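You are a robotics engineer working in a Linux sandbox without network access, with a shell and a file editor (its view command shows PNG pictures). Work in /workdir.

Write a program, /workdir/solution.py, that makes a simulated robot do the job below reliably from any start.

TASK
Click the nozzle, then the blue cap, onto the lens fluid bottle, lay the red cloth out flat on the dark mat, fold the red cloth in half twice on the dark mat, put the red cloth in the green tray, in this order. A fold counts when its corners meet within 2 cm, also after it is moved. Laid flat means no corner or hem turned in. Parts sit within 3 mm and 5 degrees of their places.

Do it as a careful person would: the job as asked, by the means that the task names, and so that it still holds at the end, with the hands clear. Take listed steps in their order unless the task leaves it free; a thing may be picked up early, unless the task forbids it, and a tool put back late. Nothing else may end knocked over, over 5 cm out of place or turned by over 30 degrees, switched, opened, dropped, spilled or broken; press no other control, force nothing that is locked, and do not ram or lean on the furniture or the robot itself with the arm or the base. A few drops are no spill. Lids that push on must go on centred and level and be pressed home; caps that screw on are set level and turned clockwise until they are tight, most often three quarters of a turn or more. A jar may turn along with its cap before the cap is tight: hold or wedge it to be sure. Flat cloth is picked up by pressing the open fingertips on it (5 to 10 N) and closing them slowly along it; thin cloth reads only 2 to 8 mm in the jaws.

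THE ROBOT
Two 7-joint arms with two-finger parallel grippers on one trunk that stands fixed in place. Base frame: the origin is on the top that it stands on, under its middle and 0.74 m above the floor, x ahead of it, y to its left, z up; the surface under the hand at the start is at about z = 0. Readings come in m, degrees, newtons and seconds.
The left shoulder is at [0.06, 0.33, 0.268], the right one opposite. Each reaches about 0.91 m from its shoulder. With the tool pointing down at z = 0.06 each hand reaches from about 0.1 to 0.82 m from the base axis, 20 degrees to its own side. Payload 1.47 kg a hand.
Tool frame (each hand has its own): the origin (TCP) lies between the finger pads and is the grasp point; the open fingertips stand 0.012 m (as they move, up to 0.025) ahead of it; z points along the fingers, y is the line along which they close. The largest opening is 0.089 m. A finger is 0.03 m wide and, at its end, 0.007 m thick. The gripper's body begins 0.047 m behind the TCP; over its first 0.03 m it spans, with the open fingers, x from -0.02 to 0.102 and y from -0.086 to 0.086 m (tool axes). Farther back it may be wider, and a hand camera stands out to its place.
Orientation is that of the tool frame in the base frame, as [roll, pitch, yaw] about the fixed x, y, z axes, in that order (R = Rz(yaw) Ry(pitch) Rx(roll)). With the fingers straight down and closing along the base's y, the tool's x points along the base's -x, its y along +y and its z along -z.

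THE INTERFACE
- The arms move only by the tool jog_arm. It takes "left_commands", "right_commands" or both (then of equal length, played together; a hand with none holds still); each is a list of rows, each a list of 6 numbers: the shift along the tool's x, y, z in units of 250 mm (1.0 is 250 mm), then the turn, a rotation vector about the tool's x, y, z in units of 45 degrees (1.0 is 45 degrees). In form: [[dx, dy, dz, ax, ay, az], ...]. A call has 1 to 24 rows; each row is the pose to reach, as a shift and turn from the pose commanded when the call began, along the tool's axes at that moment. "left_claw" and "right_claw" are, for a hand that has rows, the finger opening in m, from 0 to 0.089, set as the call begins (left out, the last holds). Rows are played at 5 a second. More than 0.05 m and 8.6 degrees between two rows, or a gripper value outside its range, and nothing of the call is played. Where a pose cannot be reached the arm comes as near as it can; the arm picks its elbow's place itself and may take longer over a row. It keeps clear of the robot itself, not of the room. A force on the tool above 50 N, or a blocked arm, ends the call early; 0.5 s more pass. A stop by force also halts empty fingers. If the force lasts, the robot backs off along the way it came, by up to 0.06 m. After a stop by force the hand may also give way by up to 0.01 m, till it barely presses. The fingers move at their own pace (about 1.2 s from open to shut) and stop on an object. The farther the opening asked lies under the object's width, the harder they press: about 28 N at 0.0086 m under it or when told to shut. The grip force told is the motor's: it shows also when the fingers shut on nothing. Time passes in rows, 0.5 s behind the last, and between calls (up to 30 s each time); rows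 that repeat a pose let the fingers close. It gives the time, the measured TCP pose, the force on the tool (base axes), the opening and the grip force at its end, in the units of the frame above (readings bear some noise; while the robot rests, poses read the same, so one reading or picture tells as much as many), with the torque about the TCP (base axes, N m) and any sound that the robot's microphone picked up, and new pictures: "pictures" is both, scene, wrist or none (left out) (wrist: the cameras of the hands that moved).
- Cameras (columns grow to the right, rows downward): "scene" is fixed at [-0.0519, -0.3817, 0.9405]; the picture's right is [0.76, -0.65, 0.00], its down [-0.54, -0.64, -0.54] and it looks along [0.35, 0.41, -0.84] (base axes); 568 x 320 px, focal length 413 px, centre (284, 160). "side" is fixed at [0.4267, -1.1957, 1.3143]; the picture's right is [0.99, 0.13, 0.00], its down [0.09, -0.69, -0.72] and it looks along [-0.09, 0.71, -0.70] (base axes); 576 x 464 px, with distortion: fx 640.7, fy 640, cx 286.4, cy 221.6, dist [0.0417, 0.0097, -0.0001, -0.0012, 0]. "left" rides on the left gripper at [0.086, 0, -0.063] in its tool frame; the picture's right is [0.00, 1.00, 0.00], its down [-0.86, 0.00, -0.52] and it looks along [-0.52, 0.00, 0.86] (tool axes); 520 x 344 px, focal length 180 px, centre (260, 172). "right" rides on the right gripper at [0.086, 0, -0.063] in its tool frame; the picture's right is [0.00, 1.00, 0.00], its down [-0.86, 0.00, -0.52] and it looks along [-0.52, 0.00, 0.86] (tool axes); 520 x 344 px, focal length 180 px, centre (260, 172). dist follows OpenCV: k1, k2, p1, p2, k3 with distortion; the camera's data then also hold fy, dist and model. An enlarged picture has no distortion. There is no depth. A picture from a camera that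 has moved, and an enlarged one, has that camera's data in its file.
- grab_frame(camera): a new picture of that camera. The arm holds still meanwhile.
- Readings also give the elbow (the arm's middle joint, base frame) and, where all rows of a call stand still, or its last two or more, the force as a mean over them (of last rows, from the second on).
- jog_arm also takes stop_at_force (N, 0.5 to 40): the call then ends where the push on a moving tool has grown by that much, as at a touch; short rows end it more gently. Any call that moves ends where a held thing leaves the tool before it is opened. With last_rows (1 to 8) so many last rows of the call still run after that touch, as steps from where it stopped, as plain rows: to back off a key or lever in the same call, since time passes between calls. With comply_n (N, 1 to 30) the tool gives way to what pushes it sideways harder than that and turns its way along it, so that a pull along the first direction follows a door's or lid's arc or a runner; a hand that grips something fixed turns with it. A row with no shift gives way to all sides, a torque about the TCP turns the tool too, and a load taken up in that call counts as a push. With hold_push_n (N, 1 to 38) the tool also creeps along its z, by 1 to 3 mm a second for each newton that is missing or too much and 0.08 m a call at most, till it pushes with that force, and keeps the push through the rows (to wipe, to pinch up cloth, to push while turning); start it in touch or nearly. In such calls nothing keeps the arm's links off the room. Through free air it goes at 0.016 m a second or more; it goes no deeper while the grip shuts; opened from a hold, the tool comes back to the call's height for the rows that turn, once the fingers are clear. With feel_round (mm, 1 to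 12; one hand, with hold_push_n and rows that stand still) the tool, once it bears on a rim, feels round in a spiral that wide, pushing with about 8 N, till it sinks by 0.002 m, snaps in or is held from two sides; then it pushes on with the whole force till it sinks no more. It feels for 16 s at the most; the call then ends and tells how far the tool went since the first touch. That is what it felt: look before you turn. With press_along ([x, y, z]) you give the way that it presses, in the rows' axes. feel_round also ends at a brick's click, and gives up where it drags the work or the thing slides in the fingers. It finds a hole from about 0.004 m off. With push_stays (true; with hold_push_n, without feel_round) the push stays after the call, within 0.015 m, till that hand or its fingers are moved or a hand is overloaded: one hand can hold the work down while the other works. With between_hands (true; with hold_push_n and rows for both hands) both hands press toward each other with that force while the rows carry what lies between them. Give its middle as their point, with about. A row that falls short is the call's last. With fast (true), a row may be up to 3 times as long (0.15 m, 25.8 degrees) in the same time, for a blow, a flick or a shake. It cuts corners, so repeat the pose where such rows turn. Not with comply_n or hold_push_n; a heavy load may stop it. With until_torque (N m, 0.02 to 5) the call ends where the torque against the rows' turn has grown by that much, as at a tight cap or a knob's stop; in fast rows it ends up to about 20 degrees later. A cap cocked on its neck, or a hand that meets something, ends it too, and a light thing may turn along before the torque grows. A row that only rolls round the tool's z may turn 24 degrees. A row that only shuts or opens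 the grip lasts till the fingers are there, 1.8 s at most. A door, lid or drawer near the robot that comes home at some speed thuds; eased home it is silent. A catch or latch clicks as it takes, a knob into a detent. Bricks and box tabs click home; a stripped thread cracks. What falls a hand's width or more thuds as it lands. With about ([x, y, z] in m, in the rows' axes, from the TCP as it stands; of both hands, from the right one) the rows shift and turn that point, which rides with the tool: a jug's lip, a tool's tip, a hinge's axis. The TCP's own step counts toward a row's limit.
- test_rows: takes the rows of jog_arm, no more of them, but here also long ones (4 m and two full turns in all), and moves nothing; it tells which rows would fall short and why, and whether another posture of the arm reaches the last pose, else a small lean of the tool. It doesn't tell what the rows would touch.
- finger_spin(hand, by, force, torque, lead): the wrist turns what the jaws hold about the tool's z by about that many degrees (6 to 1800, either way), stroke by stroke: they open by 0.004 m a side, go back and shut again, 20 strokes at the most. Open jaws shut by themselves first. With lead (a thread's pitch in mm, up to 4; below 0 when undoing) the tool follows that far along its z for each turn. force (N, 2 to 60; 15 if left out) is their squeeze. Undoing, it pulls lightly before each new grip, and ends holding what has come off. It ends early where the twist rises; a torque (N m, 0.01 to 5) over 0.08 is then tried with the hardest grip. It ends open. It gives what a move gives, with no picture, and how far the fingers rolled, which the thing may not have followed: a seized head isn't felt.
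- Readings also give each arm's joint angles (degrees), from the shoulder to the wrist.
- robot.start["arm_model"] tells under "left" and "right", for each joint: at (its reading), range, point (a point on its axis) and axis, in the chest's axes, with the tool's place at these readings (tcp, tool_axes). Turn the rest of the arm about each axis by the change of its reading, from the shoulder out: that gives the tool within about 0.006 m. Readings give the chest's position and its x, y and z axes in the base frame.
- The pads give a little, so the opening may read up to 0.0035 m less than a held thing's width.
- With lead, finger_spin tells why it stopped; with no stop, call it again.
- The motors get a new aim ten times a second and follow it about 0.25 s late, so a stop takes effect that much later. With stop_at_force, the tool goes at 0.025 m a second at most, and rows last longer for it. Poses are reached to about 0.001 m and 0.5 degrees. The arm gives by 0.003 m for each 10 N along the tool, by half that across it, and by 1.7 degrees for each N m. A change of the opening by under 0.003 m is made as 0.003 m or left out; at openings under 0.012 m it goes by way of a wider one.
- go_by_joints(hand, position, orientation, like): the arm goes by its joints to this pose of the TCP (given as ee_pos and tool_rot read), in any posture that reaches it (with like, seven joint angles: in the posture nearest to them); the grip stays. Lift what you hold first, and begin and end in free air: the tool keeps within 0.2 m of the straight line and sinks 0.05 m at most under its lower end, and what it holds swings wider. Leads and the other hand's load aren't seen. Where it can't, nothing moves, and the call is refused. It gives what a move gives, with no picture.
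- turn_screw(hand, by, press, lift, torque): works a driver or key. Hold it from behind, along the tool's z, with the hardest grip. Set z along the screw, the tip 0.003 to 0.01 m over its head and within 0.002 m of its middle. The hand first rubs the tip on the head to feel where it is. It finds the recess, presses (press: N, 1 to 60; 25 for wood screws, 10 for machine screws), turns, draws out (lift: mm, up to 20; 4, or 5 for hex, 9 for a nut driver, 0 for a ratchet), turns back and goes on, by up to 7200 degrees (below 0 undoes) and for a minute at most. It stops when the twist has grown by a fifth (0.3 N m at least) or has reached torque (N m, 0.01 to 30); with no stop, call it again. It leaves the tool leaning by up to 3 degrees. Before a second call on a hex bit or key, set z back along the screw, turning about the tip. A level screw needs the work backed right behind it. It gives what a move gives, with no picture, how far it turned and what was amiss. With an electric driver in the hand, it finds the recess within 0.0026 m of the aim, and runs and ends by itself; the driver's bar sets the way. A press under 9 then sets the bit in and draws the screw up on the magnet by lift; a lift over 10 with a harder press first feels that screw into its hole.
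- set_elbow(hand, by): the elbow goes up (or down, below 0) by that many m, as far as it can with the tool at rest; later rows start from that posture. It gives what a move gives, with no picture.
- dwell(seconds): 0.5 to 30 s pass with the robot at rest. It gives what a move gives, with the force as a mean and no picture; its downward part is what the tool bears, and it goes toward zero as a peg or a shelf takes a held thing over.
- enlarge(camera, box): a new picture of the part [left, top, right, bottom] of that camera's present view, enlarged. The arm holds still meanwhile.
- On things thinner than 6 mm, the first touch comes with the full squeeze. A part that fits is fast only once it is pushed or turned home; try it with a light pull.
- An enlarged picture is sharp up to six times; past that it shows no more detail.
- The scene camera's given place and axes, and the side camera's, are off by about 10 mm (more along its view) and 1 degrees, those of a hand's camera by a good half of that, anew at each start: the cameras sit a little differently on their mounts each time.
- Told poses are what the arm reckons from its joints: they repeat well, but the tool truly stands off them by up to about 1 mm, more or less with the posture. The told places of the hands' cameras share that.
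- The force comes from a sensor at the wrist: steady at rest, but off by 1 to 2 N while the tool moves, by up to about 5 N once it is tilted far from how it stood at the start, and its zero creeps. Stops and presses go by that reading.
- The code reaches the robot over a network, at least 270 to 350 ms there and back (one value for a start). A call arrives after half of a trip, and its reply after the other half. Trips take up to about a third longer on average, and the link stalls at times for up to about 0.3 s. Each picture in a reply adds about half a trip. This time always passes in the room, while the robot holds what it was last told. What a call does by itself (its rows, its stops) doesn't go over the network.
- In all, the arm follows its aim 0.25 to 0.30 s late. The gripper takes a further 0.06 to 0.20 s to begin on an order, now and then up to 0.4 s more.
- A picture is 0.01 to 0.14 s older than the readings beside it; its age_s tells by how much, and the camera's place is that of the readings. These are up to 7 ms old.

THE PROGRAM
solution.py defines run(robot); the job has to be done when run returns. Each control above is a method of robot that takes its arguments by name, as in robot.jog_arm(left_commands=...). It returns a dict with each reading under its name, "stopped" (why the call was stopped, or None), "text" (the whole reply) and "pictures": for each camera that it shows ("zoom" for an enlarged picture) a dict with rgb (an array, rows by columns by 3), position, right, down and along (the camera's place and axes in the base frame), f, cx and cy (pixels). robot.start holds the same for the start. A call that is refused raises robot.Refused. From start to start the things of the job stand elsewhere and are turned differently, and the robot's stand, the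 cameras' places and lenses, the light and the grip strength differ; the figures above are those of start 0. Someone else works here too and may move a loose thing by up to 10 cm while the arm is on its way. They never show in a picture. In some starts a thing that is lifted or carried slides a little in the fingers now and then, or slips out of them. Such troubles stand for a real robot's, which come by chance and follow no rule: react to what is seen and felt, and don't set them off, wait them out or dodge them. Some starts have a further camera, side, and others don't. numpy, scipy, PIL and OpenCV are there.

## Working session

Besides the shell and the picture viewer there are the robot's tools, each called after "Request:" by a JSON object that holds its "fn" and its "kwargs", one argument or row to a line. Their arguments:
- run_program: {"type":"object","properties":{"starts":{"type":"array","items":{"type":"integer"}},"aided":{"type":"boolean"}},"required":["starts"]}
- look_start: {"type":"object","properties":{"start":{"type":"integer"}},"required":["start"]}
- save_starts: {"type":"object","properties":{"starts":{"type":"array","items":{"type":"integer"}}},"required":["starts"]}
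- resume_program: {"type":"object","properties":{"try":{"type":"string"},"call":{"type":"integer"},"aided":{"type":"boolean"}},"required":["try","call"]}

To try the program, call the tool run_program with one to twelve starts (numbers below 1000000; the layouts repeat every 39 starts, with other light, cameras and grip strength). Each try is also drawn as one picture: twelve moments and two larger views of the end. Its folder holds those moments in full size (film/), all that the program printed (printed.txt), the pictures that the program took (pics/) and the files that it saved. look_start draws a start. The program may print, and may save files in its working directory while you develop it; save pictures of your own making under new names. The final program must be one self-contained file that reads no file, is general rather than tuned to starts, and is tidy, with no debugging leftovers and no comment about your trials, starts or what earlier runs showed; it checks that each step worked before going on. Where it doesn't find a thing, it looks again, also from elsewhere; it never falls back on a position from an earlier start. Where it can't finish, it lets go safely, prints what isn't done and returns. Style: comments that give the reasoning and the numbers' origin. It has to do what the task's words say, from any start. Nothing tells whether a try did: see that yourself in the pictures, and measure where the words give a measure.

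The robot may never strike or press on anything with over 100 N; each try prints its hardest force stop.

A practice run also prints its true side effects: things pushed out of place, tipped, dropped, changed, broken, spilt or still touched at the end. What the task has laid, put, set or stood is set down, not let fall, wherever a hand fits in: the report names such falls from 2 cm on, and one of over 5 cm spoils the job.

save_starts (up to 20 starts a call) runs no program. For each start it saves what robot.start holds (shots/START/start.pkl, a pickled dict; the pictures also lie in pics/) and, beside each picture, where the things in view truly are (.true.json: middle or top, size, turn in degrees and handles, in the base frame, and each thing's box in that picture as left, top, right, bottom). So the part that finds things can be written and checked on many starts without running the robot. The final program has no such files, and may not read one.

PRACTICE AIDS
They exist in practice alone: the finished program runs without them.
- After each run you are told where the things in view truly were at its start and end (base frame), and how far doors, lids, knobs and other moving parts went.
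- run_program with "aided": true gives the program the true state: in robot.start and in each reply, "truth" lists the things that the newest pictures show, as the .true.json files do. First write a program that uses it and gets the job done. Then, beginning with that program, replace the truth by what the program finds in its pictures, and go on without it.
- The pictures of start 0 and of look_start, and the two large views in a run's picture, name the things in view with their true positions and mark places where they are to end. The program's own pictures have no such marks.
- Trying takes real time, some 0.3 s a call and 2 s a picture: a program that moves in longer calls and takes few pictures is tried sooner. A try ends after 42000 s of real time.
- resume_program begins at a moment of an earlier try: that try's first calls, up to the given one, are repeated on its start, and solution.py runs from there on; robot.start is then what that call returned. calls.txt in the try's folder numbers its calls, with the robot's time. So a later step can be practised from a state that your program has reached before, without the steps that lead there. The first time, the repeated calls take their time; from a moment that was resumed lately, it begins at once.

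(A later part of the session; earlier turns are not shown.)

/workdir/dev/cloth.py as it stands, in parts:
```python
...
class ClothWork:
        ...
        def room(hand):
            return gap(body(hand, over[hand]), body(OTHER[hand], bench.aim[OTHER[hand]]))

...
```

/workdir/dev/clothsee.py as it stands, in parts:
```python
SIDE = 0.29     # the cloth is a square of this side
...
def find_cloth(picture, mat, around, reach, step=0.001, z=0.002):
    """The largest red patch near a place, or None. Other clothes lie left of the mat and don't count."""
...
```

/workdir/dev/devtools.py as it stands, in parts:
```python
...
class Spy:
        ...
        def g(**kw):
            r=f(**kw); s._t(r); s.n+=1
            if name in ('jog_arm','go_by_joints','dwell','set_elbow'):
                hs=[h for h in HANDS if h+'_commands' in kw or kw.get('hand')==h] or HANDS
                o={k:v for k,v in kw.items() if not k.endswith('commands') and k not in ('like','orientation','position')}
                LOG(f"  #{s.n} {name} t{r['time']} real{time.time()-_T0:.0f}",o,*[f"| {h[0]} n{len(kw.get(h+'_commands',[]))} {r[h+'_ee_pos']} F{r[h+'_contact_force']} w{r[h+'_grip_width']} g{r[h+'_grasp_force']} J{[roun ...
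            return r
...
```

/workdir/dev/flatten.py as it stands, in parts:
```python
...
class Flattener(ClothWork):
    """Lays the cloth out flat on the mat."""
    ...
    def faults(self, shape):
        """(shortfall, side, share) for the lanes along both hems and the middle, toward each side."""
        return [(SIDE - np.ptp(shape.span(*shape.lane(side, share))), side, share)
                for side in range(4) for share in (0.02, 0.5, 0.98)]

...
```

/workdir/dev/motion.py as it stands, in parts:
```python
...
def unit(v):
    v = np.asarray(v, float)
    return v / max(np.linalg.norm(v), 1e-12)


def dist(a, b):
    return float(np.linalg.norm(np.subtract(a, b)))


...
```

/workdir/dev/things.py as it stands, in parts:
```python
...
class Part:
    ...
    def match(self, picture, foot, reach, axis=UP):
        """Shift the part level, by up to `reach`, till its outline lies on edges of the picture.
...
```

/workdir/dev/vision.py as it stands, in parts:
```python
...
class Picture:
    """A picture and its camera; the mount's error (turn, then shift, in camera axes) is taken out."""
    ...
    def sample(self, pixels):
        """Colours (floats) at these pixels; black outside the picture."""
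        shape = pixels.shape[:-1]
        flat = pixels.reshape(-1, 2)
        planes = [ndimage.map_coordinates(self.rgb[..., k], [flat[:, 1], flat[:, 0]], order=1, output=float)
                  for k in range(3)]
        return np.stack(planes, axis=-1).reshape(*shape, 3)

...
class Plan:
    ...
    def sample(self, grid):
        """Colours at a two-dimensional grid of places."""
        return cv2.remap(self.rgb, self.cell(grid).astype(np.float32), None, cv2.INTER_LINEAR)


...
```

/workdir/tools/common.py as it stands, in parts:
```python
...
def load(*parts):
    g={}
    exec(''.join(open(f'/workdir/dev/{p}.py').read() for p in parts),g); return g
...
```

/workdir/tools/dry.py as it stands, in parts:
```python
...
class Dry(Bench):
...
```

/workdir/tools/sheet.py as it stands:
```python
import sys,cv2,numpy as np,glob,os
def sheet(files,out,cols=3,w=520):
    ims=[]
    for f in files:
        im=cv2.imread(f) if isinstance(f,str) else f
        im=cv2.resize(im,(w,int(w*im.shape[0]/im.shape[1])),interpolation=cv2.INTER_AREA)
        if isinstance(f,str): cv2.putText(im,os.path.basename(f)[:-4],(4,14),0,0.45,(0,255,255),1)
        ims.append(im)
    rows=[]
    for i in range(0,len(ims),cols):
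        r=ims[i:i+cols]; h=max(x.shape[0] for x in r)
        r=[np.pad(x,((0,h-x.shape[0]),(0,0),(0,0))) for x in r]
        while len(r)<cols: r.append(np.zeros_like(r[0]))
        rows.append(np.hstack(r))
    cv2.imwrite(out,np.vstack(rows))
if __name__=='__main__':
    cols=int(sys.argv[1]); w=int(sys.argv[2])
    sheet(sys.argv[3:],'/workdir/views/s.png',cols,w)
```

View /workdir/views/s.png

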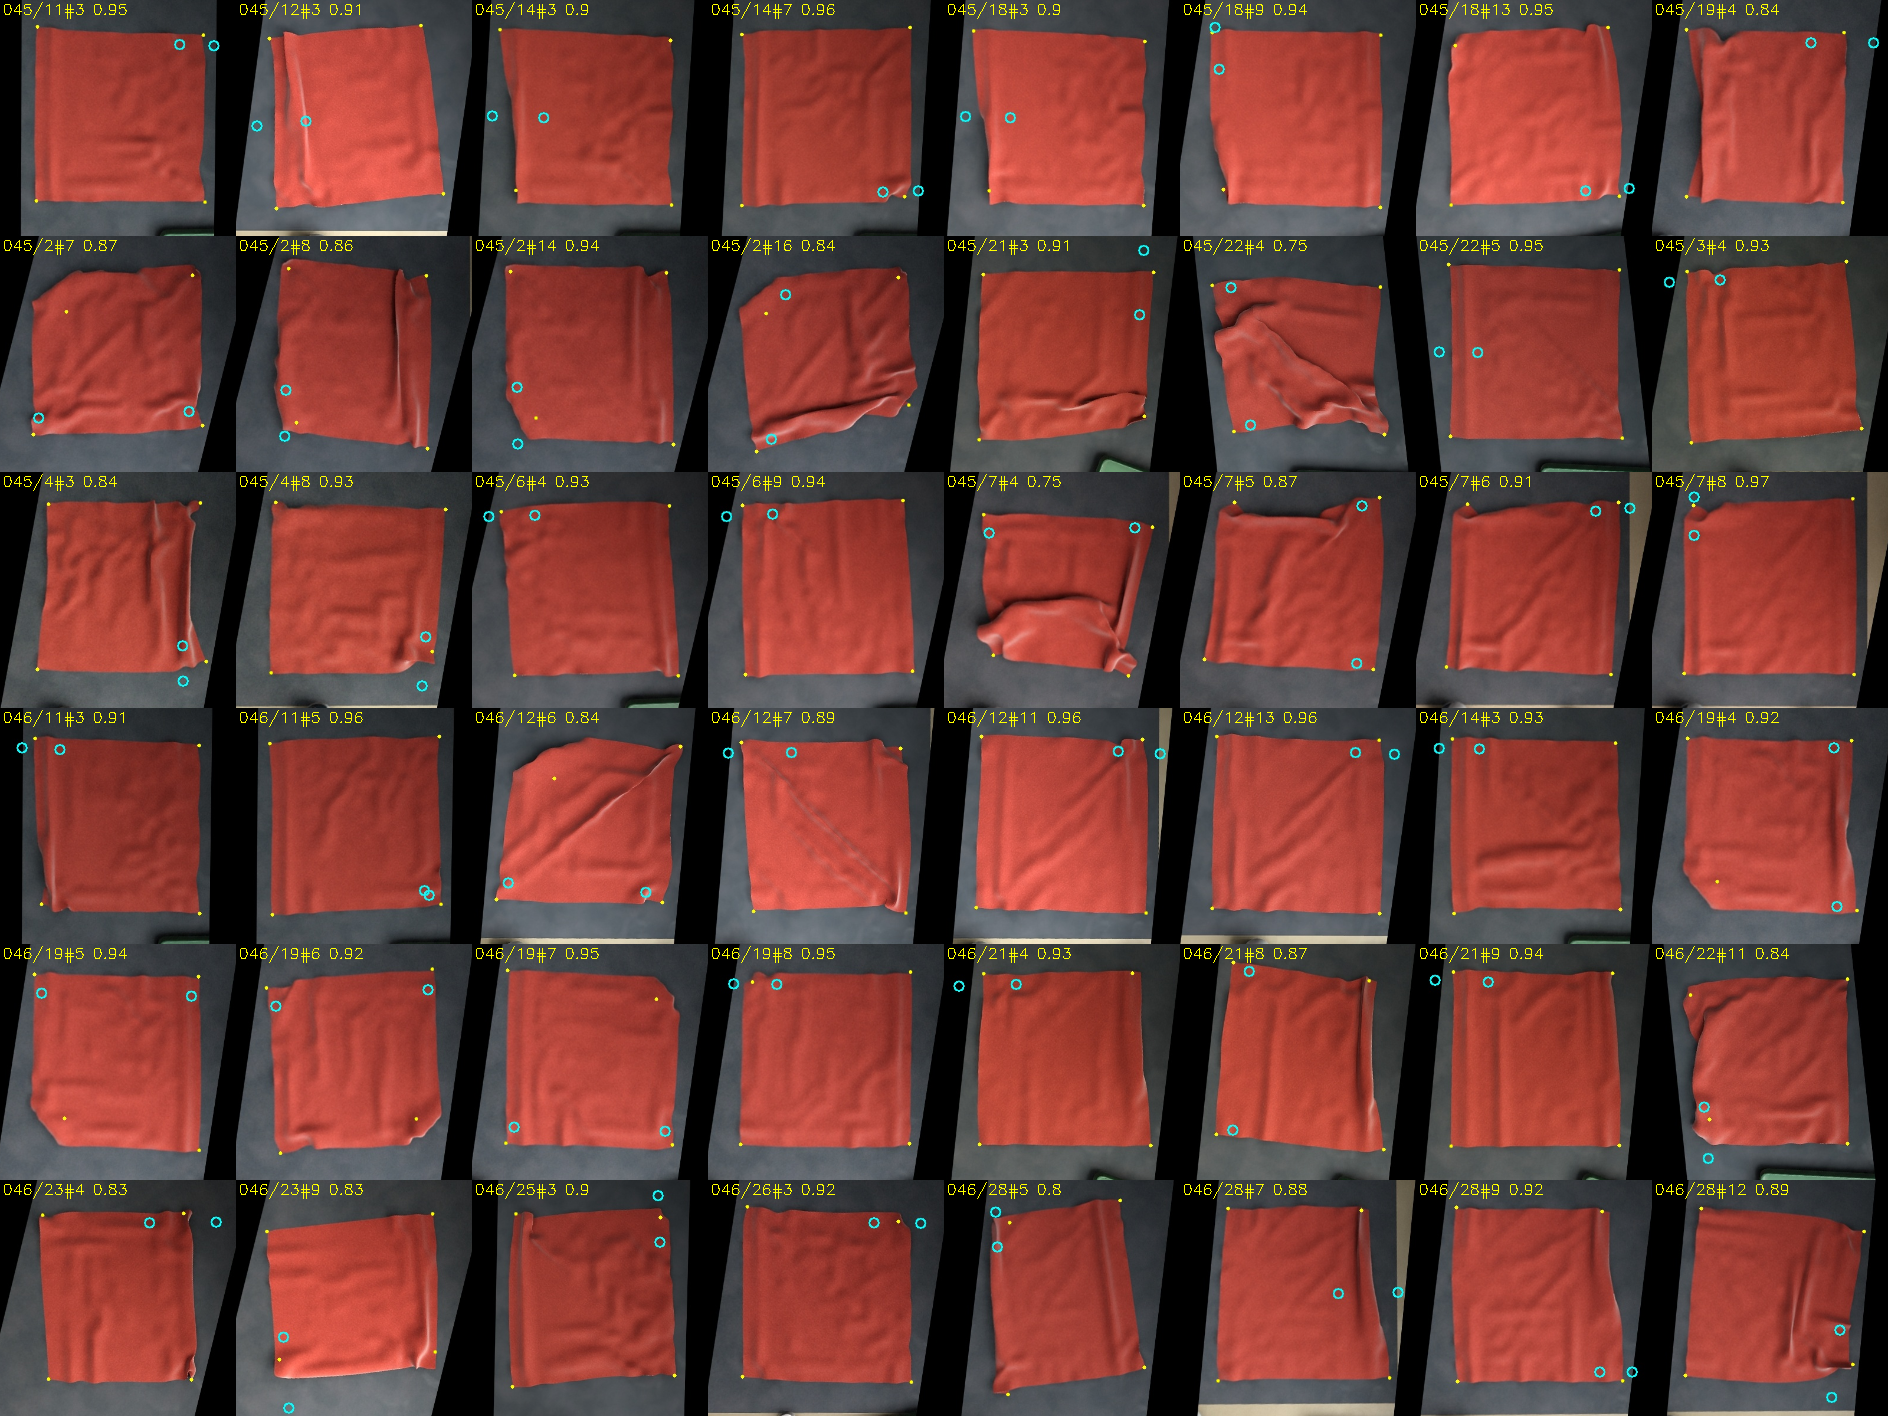

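```bash
cd /workdir && for s in 7 26 23 25; do echo "== $s"; awk '/^STAGE flat/{print last; print sk; print fa; p=1} /^LOOK/{last=$0} /^SKEW/{sk=$0} /^FAULTS/{fa=$0} p&&/^(FOLD1|RAISE|PINCH|OFF .* 1 )/{print} /^FOLD2|^TRIAL/{p=0}' runs/047_start$s/log.txt | cut -c1-250; done; for s in 19 11; do awk '/^CARRY/{c++} c==1' runs/047_start$s/log.txt | head -14 | cut -c1-200 | sed 's/J\[[^]]*\]//g'; done; python3 tools/sheet.py 6 310 runs/047_start7/v_08* runs/047_start7/v_09* runs/047_start26/v_06* runs/047_start26/v_07* runs/047_start23/v_11* runs/047_start23/v_12* runs/047_start25/v_09* runs/047_start25/v_10* runs/047_start25/v_*packet* runs/047_start19/v_*packet* runs/047_start23/v_*packet* runs/047_start26/v_*packet* runs/047_start21/v_*packet* runs/047_start3/v_*packet* runs/047_start21/v_*tray* runs/047_start26/v_*tray* runs/047_start23/v_*tray*
```

```text
== 7
LOOK 8 flat call 162 t 332.1 area 0.987 open 0.94 top 0.011 sides [285. 279. 289. 293.] miss [-0.  5. 11.  3.] d [276, 278, 288, 286, 409, 388] [(2, 92), (3, 86), (0, 69), (None, 131), (None, 134)] box [296. 296.] tray [0.527, -0.219]
SKEW [0.4072 0.4036]
FAULTS []
FOLD1 133 [0.4489 0.1991] 177 tilt 35
OFF before 1 e [152, -124, 148, -141] u [140, 133, -145, -145]
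RAISE 0 [('left', 0.0021), ('right', 0.0021)]
PINCH [('left', 0.0021, 27.6), ('right', 0.0021, 27.8)]
OFF tent 1 e [108, -66, 96, -94] u [133, 132, -151, -140] z [10, 1, 1, 1] top 0.09 spread 190
OFF hung 1 e [6, -4, 0, -1] u [138, 132, -150, -144] z [19, 57, 33, 36] top 0.179 spread 40
OFF laid 1 e [-158, -125, -133, -134] u [132, 137, -156, -147] z [1, 1, 1, 2] top 0.021 spread 33
OFF released 1 e [-151, -118, -126, -127] u [131, 137, -156, -147] z [1, 1, 1, 2] top 0.015 spread 34
PINCH [('left', 0.0031, 5.6), ('right', 0.0021, 27.7)]
== 26
LOOK 6 flat call 113 t 239.5 area 1.000 open 0.96 top 0.011 sides [299. 286. 274. 298.] miss [ 5.  8. -0.  4.] d [294, 290, 292, 279, 410, 406] [(0, 97), (1, 93), (2, 104), (3, 78)] box [294. 297.] tray [0.537, -0.179]
SKEW [0.4063 0.4122]
FAULTS [(12, 1, 0.98), (12, 3, 0.02)]
FOLD1 125 [0.4632 0.1916] 99 tilt 35
OFF before 1 e [149, -140, 144, -135] u [146, 147, -148, -145]
RAISE 0 [('left', 0.0019), ('right', 0.0019)]
PINCH [('left', 0.0019, 28.2), ('right', 0.0019, 27.7)]
OFF tent 1 e [91, -81, 91, -86] u [145, 147, -148, -144] z [1, 1, 1, 1] top 0.089 spread 177
OFF hung 1 e [0, -1, 5, 4] u [144, 146, -150, -147] z [34, 34, 33, 37] top 0.179 spread 5
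OFF laid 1 e [-145, -146, -138, -133] u [143, 141, -152, -150] z [1, 2, 1, 2] top 0.02 spread 5
OFF released 1 e [-139, -140, -113, -100] u [134, 131, -158, -160] z [1, 2, 1, 1] top 0.014 spread 13
PINCH [('left', 0.0019, 8.1), ('right', 0.0036, 8.7)]
== 23
LOOK 11 flat call 224 t 470.2 area 0.990 open 0.94 top 0.009 sides [289. 280. 290. 290.] miss [ 4. -2.  0.  8.] d [287, 285, 279, 293, 406, 403] [(3, 100), (0, 95), (1, 87), (2, 82)] box [293. 297.] tray [0.529, -0.352]
SKEW [0.4063 0.4063]
FAULTS []
FOLD1 125 [0.4644 0.1911] 85 tilt 35
OFF before 1 e [142, -145, 136, -143] u [145, 142, -147, -143]
RAISE 0 [('left', 0.0022), ('right', 0.0022)]
PINCH [('left', 0.0022, 28.0), ('right', 0.0022, 28.0)]
OFF tent 1 e [89, -91, 73, -84] u [145, 142, -147, -145] z [1, 6, 1, 1] top 0.09 spread 179
OFF hung 1 e [-2, -5, -3, -3] u [145, 145, -144, -147] z [37, 33, 40, 36] top 0.18 spread 5
OFF laid 1 e [-142, -145, -129, -134] u [144, 141, -149, -150] z [3, 14, 1, 1] top 0.021 spread 12
OFF released 1 e [-135, -138, -123, -127] u [144, 141, -148, -150] z [3, 13, 1, 1] top 0.016 spread 11
PINCH [('left', 0.0025, 27.5), ('right', 0.0022, 27.4)]
== 25
LOOK 9 flat call 163 t 326.3 area 1.001 open 0.96 top 0.01 sides [287. 289. 296. 286.] miss [2. 1. 6. 5.] d [284, 288, 285, 283, 401, 405] [(2, 94), (3, 93), (0, 76), (1, 103)] box [297. 290.] tray [0.515, -0.124]
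SKEW [0.4112 0.4076]
FAULTS []
FOLD1 125 [0.4732 0.2615] 83 tilt 35
OFF before 1 e [144, -139, 144, -144] u [143, 141, -143, -142]
RAISE 0 [('left', 0.002), ('right', 0.002)]
PINCH [('left', 0.002, 28.2), ('right', 0.002, 27.6)]
OFF tent 1 e [82, -91, 89, -93] u [147, 143, -143, -142] z [1, 6, 1, 1] top 0.09 spread 182
OFF hung 1 e [-2, -18, 10, 7] u [146, 140, -143, -141] z [34, 39, 32, 35] top 0.179 spread 17
OFF laid 1 e [-145, -142, -130, -132] u [143, 140, -149, -148] z [1, 6, 1, 1] top 0.021 spread 6
OFF released 1 e [-138, -135, -123, -125] u [143, 140, -149, -148] z [2, 6, 1, 1] top 0.01 spread 6
PINCH [('left', 0.002, 5.4), ('right', 0.0024, 6.9)]
CARRY room 0.003 tilt 35 lean [14.9674 29.9971]
OFF c0 2 e [-455, -445, -453, -458] u [171, 167, 170, 172] z [1, 1, 10, 6] top 0.015 spread 15
  #346 go_by_joints t644.7 real2356 {'hand': 'left'} | l n0 [0.2598, 0.5385, 0.2792] F[0.3, -0.3, 0.9] w0.0888 g0.2  
  #347 go_by_joints t647.3 real2358 {'hand': 'right'} | r n0 [0.3137, 0.0045, 0.2005] F[-0.6, 0.1, 0.0] w0.0883 g0.1  
  #348 go_by_joints t649.7 real2360 {'hand': 'right'} | r n0 [0.3961, 0.1143, 0.2] F[-0.4, 0.1, -0.3] w0.0883 g0.0  
  #349 jog_arm t652.4 real2361 {'right_claw': 0.03} | r n5 [0.3969, 0.1168, 0.0504] F[-0.4, -0.1, 0.0] w0.0295 g0.0  
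  #350 jog_arm t654.5 real2366 {'stop_at_force': 3} | r n9 [0.3979, 0.1174, 0.0283] F[-0.5, -0.1, 0.4] w0.0295 g0.2  stopped in row 6 (right hand): the force on the tool c
  #351 jog_arm t655.8 real2370 {'hold_push_n': 4} | r n2 [0.3978, 0.1175, 0.0282] F[-0.8, -1.5, 5.1] w0.0295 g1.2  
  #352 jog_arm t657.1 real2376 {'hold_push_n': 4, 'right_claw': 0.01775} | r n2 [0.3941, 0.1203, 0.0276] F[0.3, -1.0, 3.2] w0.018 g0.1  
  #353 jog_arm t658.4 real2381 {'hold_push_n': 4, 'right_claw': 0.005499999999999998} | r n2 [0.3905, 0.1264, 0.0288] F[0.7, -0.4, 3.3] w0.0072 g4.0  
  #354 jog_arm t664.3 real2404 {'right_claw': 0.0} | r n1 [0.3905, 0.1264, 0.0288] F[0.6, -0.2, 3.7] w0.0072 g3.7  
  #355 jog_arm t665.6 real2409 {} | r n2 [0.3895, 0.1262, 0.0458] F[-0.4, 0.0, -0.2] w0.0 g16.1  stopped in row 2 (right hand): the held thing left the tool; the commanded
  #356 jog_arm t666.7 real2409 {} | r n1 [0.3905, 0.1259, 0.049] F[-0.5, 0.1, -0.2] w0.0 g15.7  
PINCH [('right', 0.0, 15.7)]
CARRY room 0.003 tilt 35 lean [19.677  32.3651]
OFF c0 2 e [-688, -630, -606, -692] u [219, 162, 171, 247] z [1, 1, 2, 1] top 0.03 spread 115
  #383 go_by_joints t723.3 real2369 {'hand': 'left'} | l n0 [0.2597, 0.5908, 0.2793] F[-0.8, -1.3, -0.2] w0.0883 g0.0  
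  #384 go_by_joints t726.0 real2371 {'hand': 'right'} | r n0 [0.2743, 0.0306, 0.2] F[-0.7, -0.9, 0.2] w0.089 g0.1  
  #385 go_by_joints t729.2 real2373 {'hand': 'right'} | r n0 [0.4191, 0.2754, 0.2002] F[-1.1, -0.6, 0.1] w0.089 g0.0  
  #386 jog_arm t731.3 real2374 {'right_claw': 0.03} | r n5 [0.418, 0.2768, 0.0501] F[-0.9, -0.6, 0.0] w0.0301 g0.0  
  #387 jog_arm t733.5 real2380 {'stop_at_force': 3} | r n9 [0.4182, 0.2769, 0.0281] F[-0.7, -0.6, 0.8] w0.0301 g0.1  stopped in row 6 (right hand): the force on the tool cha
  #388 jog_arm t734.8 real2385 {'hold_push_n': 4} | r n2 [0.4182, 0.2771, 0.0281] F[-1.7, -1.9, 3.3] w0.0301 g0.6  
  #389 jog_arm t736.1 real2391 {'hold_push_n': 4, 'right_claw': 0.01775} | r n2 [0.4169, 0.282, 0.0273] F[-1.2, -2.6, 3.9] w0.0176 g0.4  
  #390 jog_arm t737.4 real2398 {'hold_push_n': 4, 'right_claw': 0.005499999999999998} | r n2 [0.4155, 0.2889, 0.0285] F[-0.8, -1.2, 3.4] w0.0048 g4.3  
  #391 jog_arm t743.3 real2425 {'right_claw': 0.0} | r n1 [0.4155, 0.2889, 0.0285] F[-0.8, -1.1, 3.4] w0.0048 g4.7  
  #392 jog_arm t744.6 real2429 {} | r n2 [0.4145, 0.2883, 0.0457] F[-0.8, -0.8, 0.3] w0.0 g23.2  stopped in row 2 (right hand): the held thing left the tool; the commanded p
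  #393 jog_arm t745.7 real2430 {} | r n1 [0.4158, 0.289, 0.0489] F[-0.7, -0.8, -0.1] w0.0 g22.5  
PINCH [('right', 0.0, 22.5)]
```

View /workdir/views/s.png

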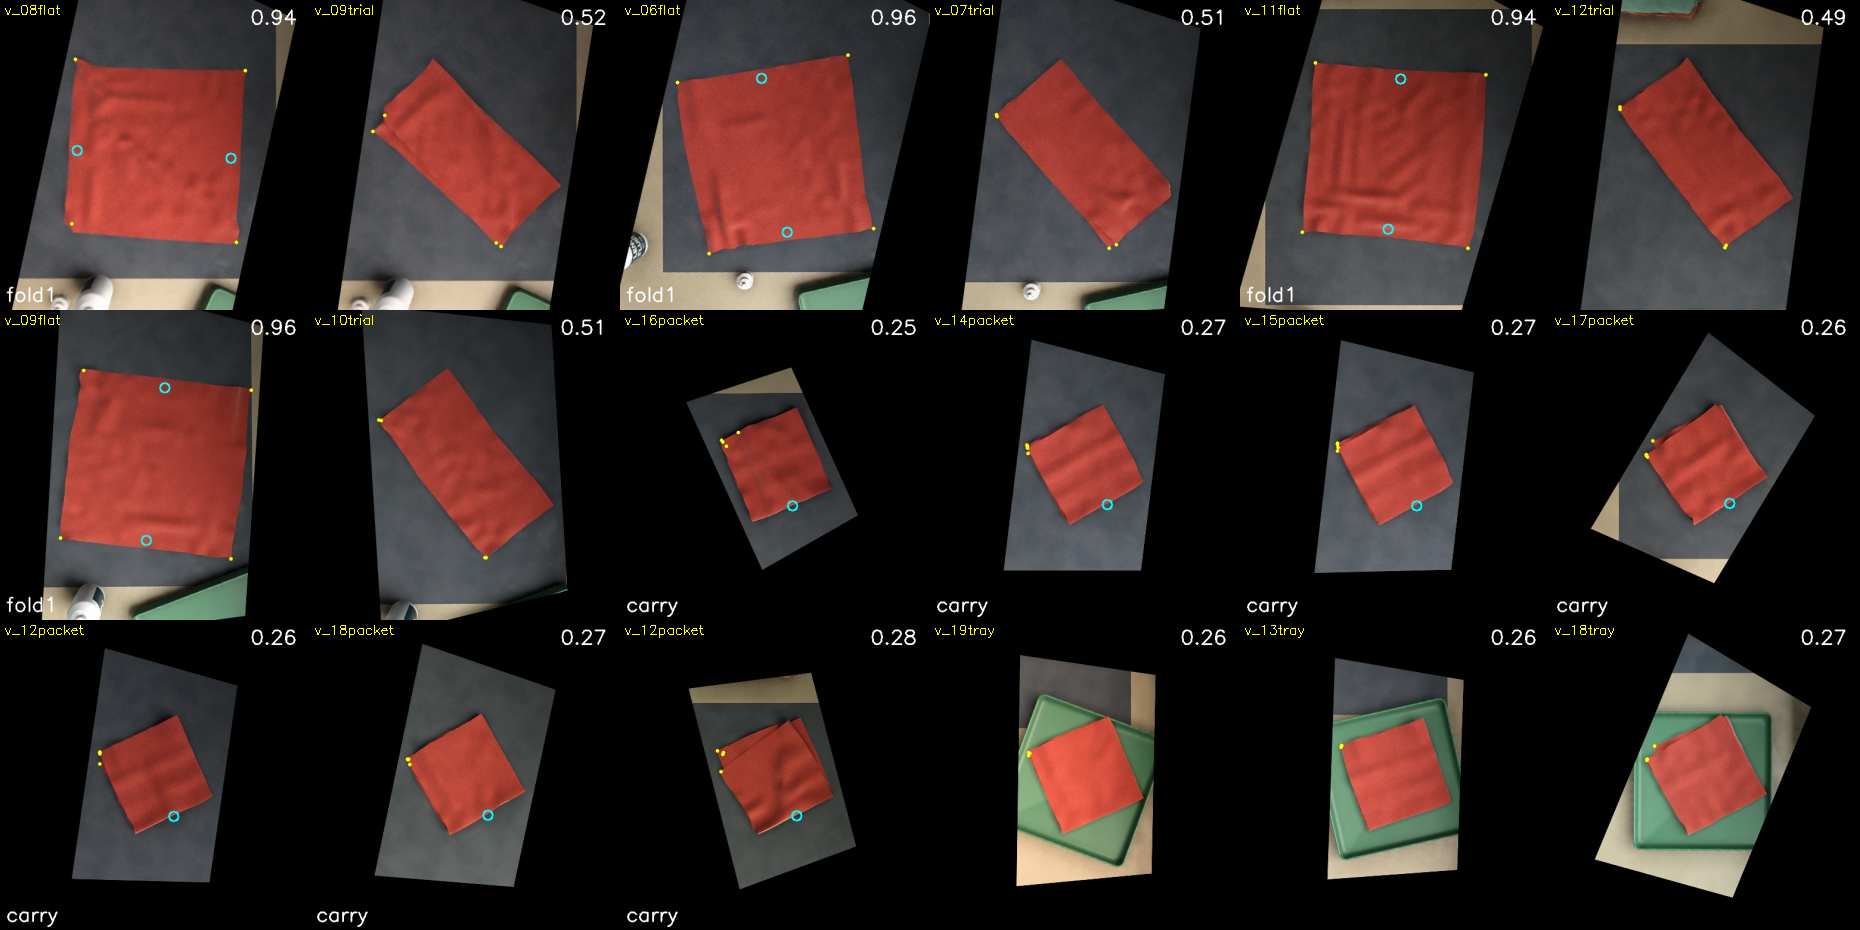

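```bash
cd /workdir && grep -E "#35[3-5] " runs/047_start19/log.txt | sed 's/J\[[^]]*\]//g' | cut -c1-420; grep -E "^ *35[2-5]\b" runs/047_start19/calls.txt | cut -c1-300; python3 - <<'E'
import glob,re
rows=[]
for f in sorted(glob.glob('runs/04[4-7]_start*/log.txt')):
    prev=None
    for l in open(f):
        m=re.match(r"  #(\d+) jog_arm t([\d.]+) real\d+ (\{.*?\}) (.*)",l)
        if not m: continue
        t=float(m[2]); o=eval(m[3]); hs=re.findall(r"\| (.) n(\d+) \[[^]]*\] F\[[^]]*\] w([\d.e-]+) g([\d.]+)",m[4])
        if prev and len(hs)==1 and o.get({'l':'left','r':'right'}[hs[0][0]]+'_claw')==0.0 and int(m[1])==prev[0]+1:
            p=[h for h in prev[2] if h[0]==hs[0][0]]
            if p: rows.append((round(t-prev[1],1),'push' if 'hold_push_n' in o else '-',[round(v,4) for k,v in prev[3].items() if 'claw' in k][:1],p[0][2],p[0][3],'->',hs[0][2],hs[0][3]))
        prev=(int(m[1]),t,hs,o)
import random; random.seed(1); print(len(rows))
for r in sorted(random.sample(rows,60),key=lambda r:(float(r[7])>20,float(r[3]))): print(*r,end=' | ')
E
```

```text
  #353 jog_arm t658.4 real2381 {'hold_push_n': 4, 'right_claw': 0.005499999999999998} | r n2 [0.3905, 0.1264, 0.0288] F[0.7, -0.4, 3.3] w0.0072 g4.0  
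  #354 jog_arm t664.3 real2404 {'right_claw': 0.0} | r n1 [0.3905, 0.1264, 0.0288] F[0.6, -0.2, 3.7] w0.0072 g3.7  
  #355 jog_arm t665.6 real2409 {} | r n2 [0.3895, 0.1262, 0.0458] F[-0.4, 0.0, -0.2] w0.0 g16.1  stopped in row 2 (right hand): the held thing left the tool; the commanded pose is now the measured one
352 657.1 s jog_arm
353 658.4 s jog_arm
354 664.3 s jog_arm
355 665.6 s jog_arm
164
6.0 - [0.0055] 0.0019 12.2 -> 0.0019 14.8 | 1.5 - [0.0055] 0.0019 4.9 -> 0.0019 15.7 | 5.8 - [0.0055] 0.003 9.5 -> 0.003 9.1 | 5.9 - [0.0055] 0.004 7.9 -> 0.004 7.2 | 5.9 - [0.0055] 0.004 4.2 -> 0.004 4.6 | 5.9 - [0.0055] 0.004 7.5 -> 0.004 7.3 | 5.9 - [0.0055] 0.004 8.3 -> 0.004 8.8 | 5.9 - [0.0055] 0.004 3.6 -> 0.0044 3.8 | 5.9 - [0.0055] 0.0043 3.1 -> 0.0043 3.6 | 6.0 - [0.0055] 0.0043 4.1 -> 0.0043 4.0 | 5.8 - [0.0055] 0.0044 8.9 -> 0.0044 9.1 | 5.9 - [0.0055] 0.0047 5.4 -> 0.0047 5.0 | 5.9 - [0.0055] 0.0048 4.3 -> 0.0048 4.7 | 5.9 - [0.0055] 0.0048 3.9 -> 0.0048 3.4 | 5.9 - [0.0055] 0.0056 3.9 -> 0.0056 3.7 | 6.0 - [0.0055] 0.0056 3.0 -> 0.0056 2.5 | 1.7 - [0.0055] 0.006 0.0 -> 0.0 18.0 | 5.8 - [0.0055] 0.006 11.0 -> 0.006 11.1 | 5.9 - [0.0055] 0.006 3.4 -> 0.006 3.4 | 5.9 - [0.0055] 0.006 3.3 -> 0.006 2.5 | 5.9 - [0.0055] 0.0064 3.5 -> 0.0064 3.6 | 5.9 - [0.0055] 0.0065 14.4 -> 0.0065 14.7 | 5.9 - [0.0055] 0.0072 4.0 -> 0.0072 3.7 | 5.9 - [0.0055] 0.0072 3.9 -> 0.0072 4.7 | 1.1 - [0.0055] 0.0076 16.1 -> 0.0076 16.1 | 5.9 - [] 0.0148 2.5 -> 0.0029 5.6 | 5.8 - [] 0.0152 0.0 -> 0.003 8.2 | 5.8 - [] 0.016 0.9 -> 0.0036 4.7 | 6.0 push [] 0.016 0.7 -> 0.0036 5.3 | 1.4 - [0.0055] 0.0019 2.8 -> 0.0016 28.6 | 1.7 - [0.0055] 0.0036 15.4 -> 0.0036 28.4 | 1.5 - [0.0055] 0.0036 7.8 -> 0.0028 27.9 | 1.5 - [0.0055] 0.0041 6.4 -> 0.0031 28.2 | 1.5 - [0.0055] 0.0043 0.1 -> 0.0019 28.4 | 2.0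 - [0.0055] 0.0043 19.0 -> 0.0036 27.9 | 1.5 - [0.0055] 0.0048 0.1 -> 0.0008 28.0 | 1.5 - [0.0055] 0.0048 0.0 -> 0.002 27.8 | 1.5 - [0.0055] 0.0052 8.8 -> 0.004 27.9 | 1.5 - [0.0055] 0.0053 0.6 -> 0.0 20.9 | 1.6 - [0.0055] 0.0056 1.9 -> 0.0032 27.3 | 1.4 - [0.0055] 0.0057 0.1 -> 0.0021 28.3 | 1.5 - [0.0055] 0.006 1.9 -> 0.0023 28.0 | 1.3 - [0.0055] 0.0061 0.1 -> 0.0 22.5 | 1.5 - [] 0.0061 0.1 -> 0.0014 27.2 | 1.5 - [0.0055] 0.0061 2.0 -> 0.0024 27.7 | 1.7 - [0.0055] 0.0092 16.5 -> 0.0033 27.3 | 1.6 - [0.0055] 0.0105 16.2 -> 0.0025 27.7 | 1.1 - [0.0055] 0.0113 27.6 -> 0.0113 28.1 | 1.7 push [] 0.0137 0.3 -> 0.0024 28.0 | 2.1 push [] 0.0151 0.2 -> 0.0024 28.4 | 2.5 push [] 0.0152 0.0 -> 0.0024 27.6 | 1.7 - [] 0.0448 0.1 -> 0.0232 27.6 | 1.8 - [] 0.0451 0.0 -> 0.0269 27.8 | 1.6 - [] 0.0452 0.1 -> 0.027 27.9 | 1.8 - [] 0.0452 0.0 -> 0.0269 28.3 | 1.9 - [] 0.0452 0.0 -> 0.0 22.5 | 1.9 - [] 0.0452 0.0 -> 0.0 21.1 | 1.6 - [] 0.0453 0.1 -> 0.0232 27.5 | 1.6 - [] 0.0453 0.0 -> 0.0269 28.3 | 1.9 - [] 0.0456 0.1 -> 0.0232 27.8 | 
```

```bash
cd /workdir && cat > tools/flatfeat.py <<'E'
import sys; runs=sys.argv[1]; sys.argv=['x']; exec(open('/workdir/tools/dry.py').read().split("if __name__")[0])
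R=[]
for f in sorted(glob.glob('/workdir/runs/%s*/data.pkl'%runs)):
  st=int(f.split('start')[1].split('/')[0]); b=Dry(st); fl=Flattener(b)
  for d in pickle.load(open(f,'rb')):
    if 'mid' not in d or d['tag']!='flat' or d['truth']['lies_open']<.935: continue
    sh=find_cloth(Picture(d['pic'],d['mount']),b.room.mat,d['mid'],0.26); C=np.array(d['truth']['own_corners'])
    D=[dist(C[i,:2],C[j,:2]) for i,j in ((0,1),(1,2),(2,3),(3,0),(0,2),(1,3))]
    # farthest outline point toward each corner
    P=np.array([sh.line[np.argmax(sh.line@unit(c-sh.middle))] for c in sh.corners])
    err=max(np.linalg.norm(C[:,:2]-p,axis=1).min() for p in P)
    sides=np.linalg.norm(P-np.roll(P,1,0),axis=1); dg=np.linalg.norm(P[:2]-P[2:],axis=1)
    quad=(sh.corners*1000).astype(np.float32); dev=np.array([cv2.pointPolygonTest(quad,tuple(map(float,p*1000)),True) for p in sh.line])
    R.append((min(D[:4]),f[15:18],st,d['n'],d['truth']['lies_open'],min(D[4:]),abs(D[4]-D[5]),C[:,2].max(),err,sh.area/SIDE**2,max(fl.faults(sh))[0],sh.missing.max(),sides.min(),dg.min(),np.ptp(dg),-dev.min(),dev.max()))
print('tside run st n open tdiag tdd z | err area fault miss side diag dd out in')
for r in sorted(R,key=lambda r:r[5]): print('%.0f %s %d #%d %.2f %.0f %.0f %.0f | %.0f %.3f %.0f %.0f  %.0f %.0f %.0f  %.0f %.0f'%(r[0]*1e3,*r[1:5],*[x*1e3 for x in r[5:9]],r[9],*[x*1e3 for x in r[10:15]],*r[15:]))
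E
python3 tools/flatfeat.py '04[67]' | awk 'NR==1||$11>0.975'
```

```text
tside run st n open tdiag tdd z | err area fault miss side diag dd out in
248 46_ 19 #7 0.95 353 54 3 | 26 0.993 54 30  260 378 26  2 21
235 47_ 22 #9 0.94 375 27 1 | 20 0.984 37 11  253 393 7  6 9
235 47_ 22 #13 0.94 377 22 1 | 15 0.979 38 14  248 392 6  4 12
269 46_ 19 #8 0.95 382 28 1 | 15 1.003 22 16  263 390 18  3 11
253 46_ 21 #5 0.94 386 22 3 | 12 0.982 22 7  265 395 9  5 5
276 46_ 19 #9 0.96 387 25 1 | 13 1.006 12 12  271 395 14  6 8
275 47_ 7 #7 0.95 388 21 9 | 13 0.996 10 13  278 396 15  9 11
276 47_ 7 #8 0.94 388 21 9 | 13 0.987 8 11  278 396 15  15 8
276 46_ 19 #10 0.96 389 21 1 | 13 1.009 10 9  273 397 11  5 7
262 46_ 19 #13 0.96 391 16 2 | 5 0.998 19 9  262 394 10  7 7
276 46_ 3 #4 0.95 391 24 4 | 4 0.985 31 12  275 389 21  16 8
267 46_ 19 #11 0.97 393 9 1 | 11 1.003 21 10  267 399 3  8 9
271 46_ 3 #5 0.95 394 14 5 | 4 0.987 31 13  271 392 14  11 10
260 46_ 25 #5 0.95 395 6 4 | 12 0.993 26 11  257 393 13  8 8
277 46_ 12 #9 0.95 397 7 9 | 3 0.997 15 9  276 399 3  6 7
278 47_ 21 #11 0.96 398 12 8 | 3 0.997 8 8  278 394 14  6 6
284 46_ 11 #5 0.96 398 16 4 | 4 0.994 8 7  283 395 17  5 6
277 47_ 26 #4 0.95 398 14 1 | 3 0.990 14 7  273 395 13  3 5
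275 47_ 21 #10 0.95 398 6 9 | 3 0.989 15 9  273 395 8  5 7
282 46_ 26 #4 0.96 398 15 2 | 4 1.001 7 9  277 396 14  5 7
279 47_ 26 #5 0.95 398 12 1 | 3 0.991 10 9  277 396 11  6 7
277 46_ 7 #3 0.94 399 3 6 | 4 0.993 13 7  275 398 6  3 5
278 47_ 21 #13 0.96 399 10 10 | 4 1.000 6 7  281 396 14  7 6
279 47_ 3 #4 0.96 399 1 2 | 4 0.992 13 11  276 395 1  4 8
284 47_ 3 #5 0.96 400 8 2 | 4 0.996 7 6  281 396 7  4 5
282 47_ 21 #12 0.95 400 9 11 | 4 0.998 9 6  278 396 11  5 5
273 46_ 12 #11 0.96 401 8 2 | 3 1.004 16 8  273 400 6  4 8
283 47_ 25 #9 0.96 401 4 9 | 4 1.001 6 6  283 402 1  4 4
270 46_ 21 #9 0.94 401 6 5 | 4 0.990 23 7  266 400 5  8 6
281 46_ 12 #14 0.97 401 10 4 | 2 1.007 19 11  278 399 9  4 10
277 46_ 25 #8 0.96 402 3 10 | 4 1.009 12 9  280 399 7  4 6
275 46_ 12 #13 0.96 402 6 4 | 3 1.003 14 8  273 400 5  6 7
281 47_ 14 #15 0.95 402 13 1 | 3 0.999 8 5  279 399 13  7 5
281 47_ 21 #9 0.95 402 3 6 | 4 0.987 19 8  278 399 2  7 7
282 46_ 28 #14 0.95 402 7 6 | 4 0.994 8 5  279 400 8  8 4
284 46_ 14 #4 0.95 403 11 6 | 3 1.002 4 4  285 402 13  6 3
279 47_ 23 #11 0.94 403 3 7 | 2 0.990 7 8  279 403 1  5 6
285 46_ 21 #10 0.96 404 10 4 | 3 1.006 8 6  281 403 8  5 6
282 46_ 19 #14 0.98 404 7 2 | 6 1.017 5 7  277 400 8  6 5
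286 46_ 25 #10 0.98 404 12 10 | 4 1.026 1 6  287 407 6  4 3
281 46_ 12 #12 0.95 405 1 1 | 3 0.998 18 11  280 402 0  4 10
285 46_ 25 #9 0.97 405 3 10 | 3 1.016 3 8  282 406 0  5 6
282 47_ 21 #14 0.97 406 0 10 | 3 1.008 3 6  285 405 2  6 5
279 47_ 26 #6 0.96 406 4 1 | 4 1.001 12 8  277 403 3  4 7
286 47_ 19 #7 0.98 407 4 11 | 6 1.015 4 5  284 409 2  5 4
290 46_ 11 #6 0.98 407 10 4 | 3 1.016 4 6  287 403 11  5 6
286 47_ 21 #15 0.98 407 4 10 | 4 1.016 3 5  284 404 7  6 5
285 46_ 7 #4 0.97 407 4 6 | 4 1.024 1 5  288 408 3  6 3
281 46_ 12 #15 0.97 407 3 3 | 3 1.010 12 8  278 404 4  5 8
289 47_ 14 #16 0.98 407 9 1 | 1 1.024 -0 2  289 406 10  4 2
283 46_ 26 #5 0.98 408 7 1 | 3 1.022 5 8  280 406 5  5 6
285 47_ 19 #8 0.98 408 4 11 | 5 1.019 3 5  284 410 4  6 4
288 47_ 3 #6 0.98 408 3 2 | 4 1.020 2 5  285 403 5  3 5
286 47_ 11 #8 0.98 409 5 1 | 5 1.005 2 5  283 404 7  7 5
288 47_ 11 #9 0.98 411 2 1 | 5 1.008 2 5  285 406 4  6 4
288 46_ 14 #5 0.98 411 3 6 | 2 1.025 1 4  288 411 5  4 3
286 46_ 28 #15 0.98 412 1 4 | 4 1.017 4 4  284 407 2  6 3
291 46_ 7 #5 0.98 412 1 4 | 3 1.034 -2 5  290 412 1  4 4
286 46_ 21 #11 0.98 412 1 4 | 2 1.023 4 3  283 410 1  4 3
292 47_ 14 #17 0.99 414 1 1 | 3 1.037 -2 2  291 412 1  4 2
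```

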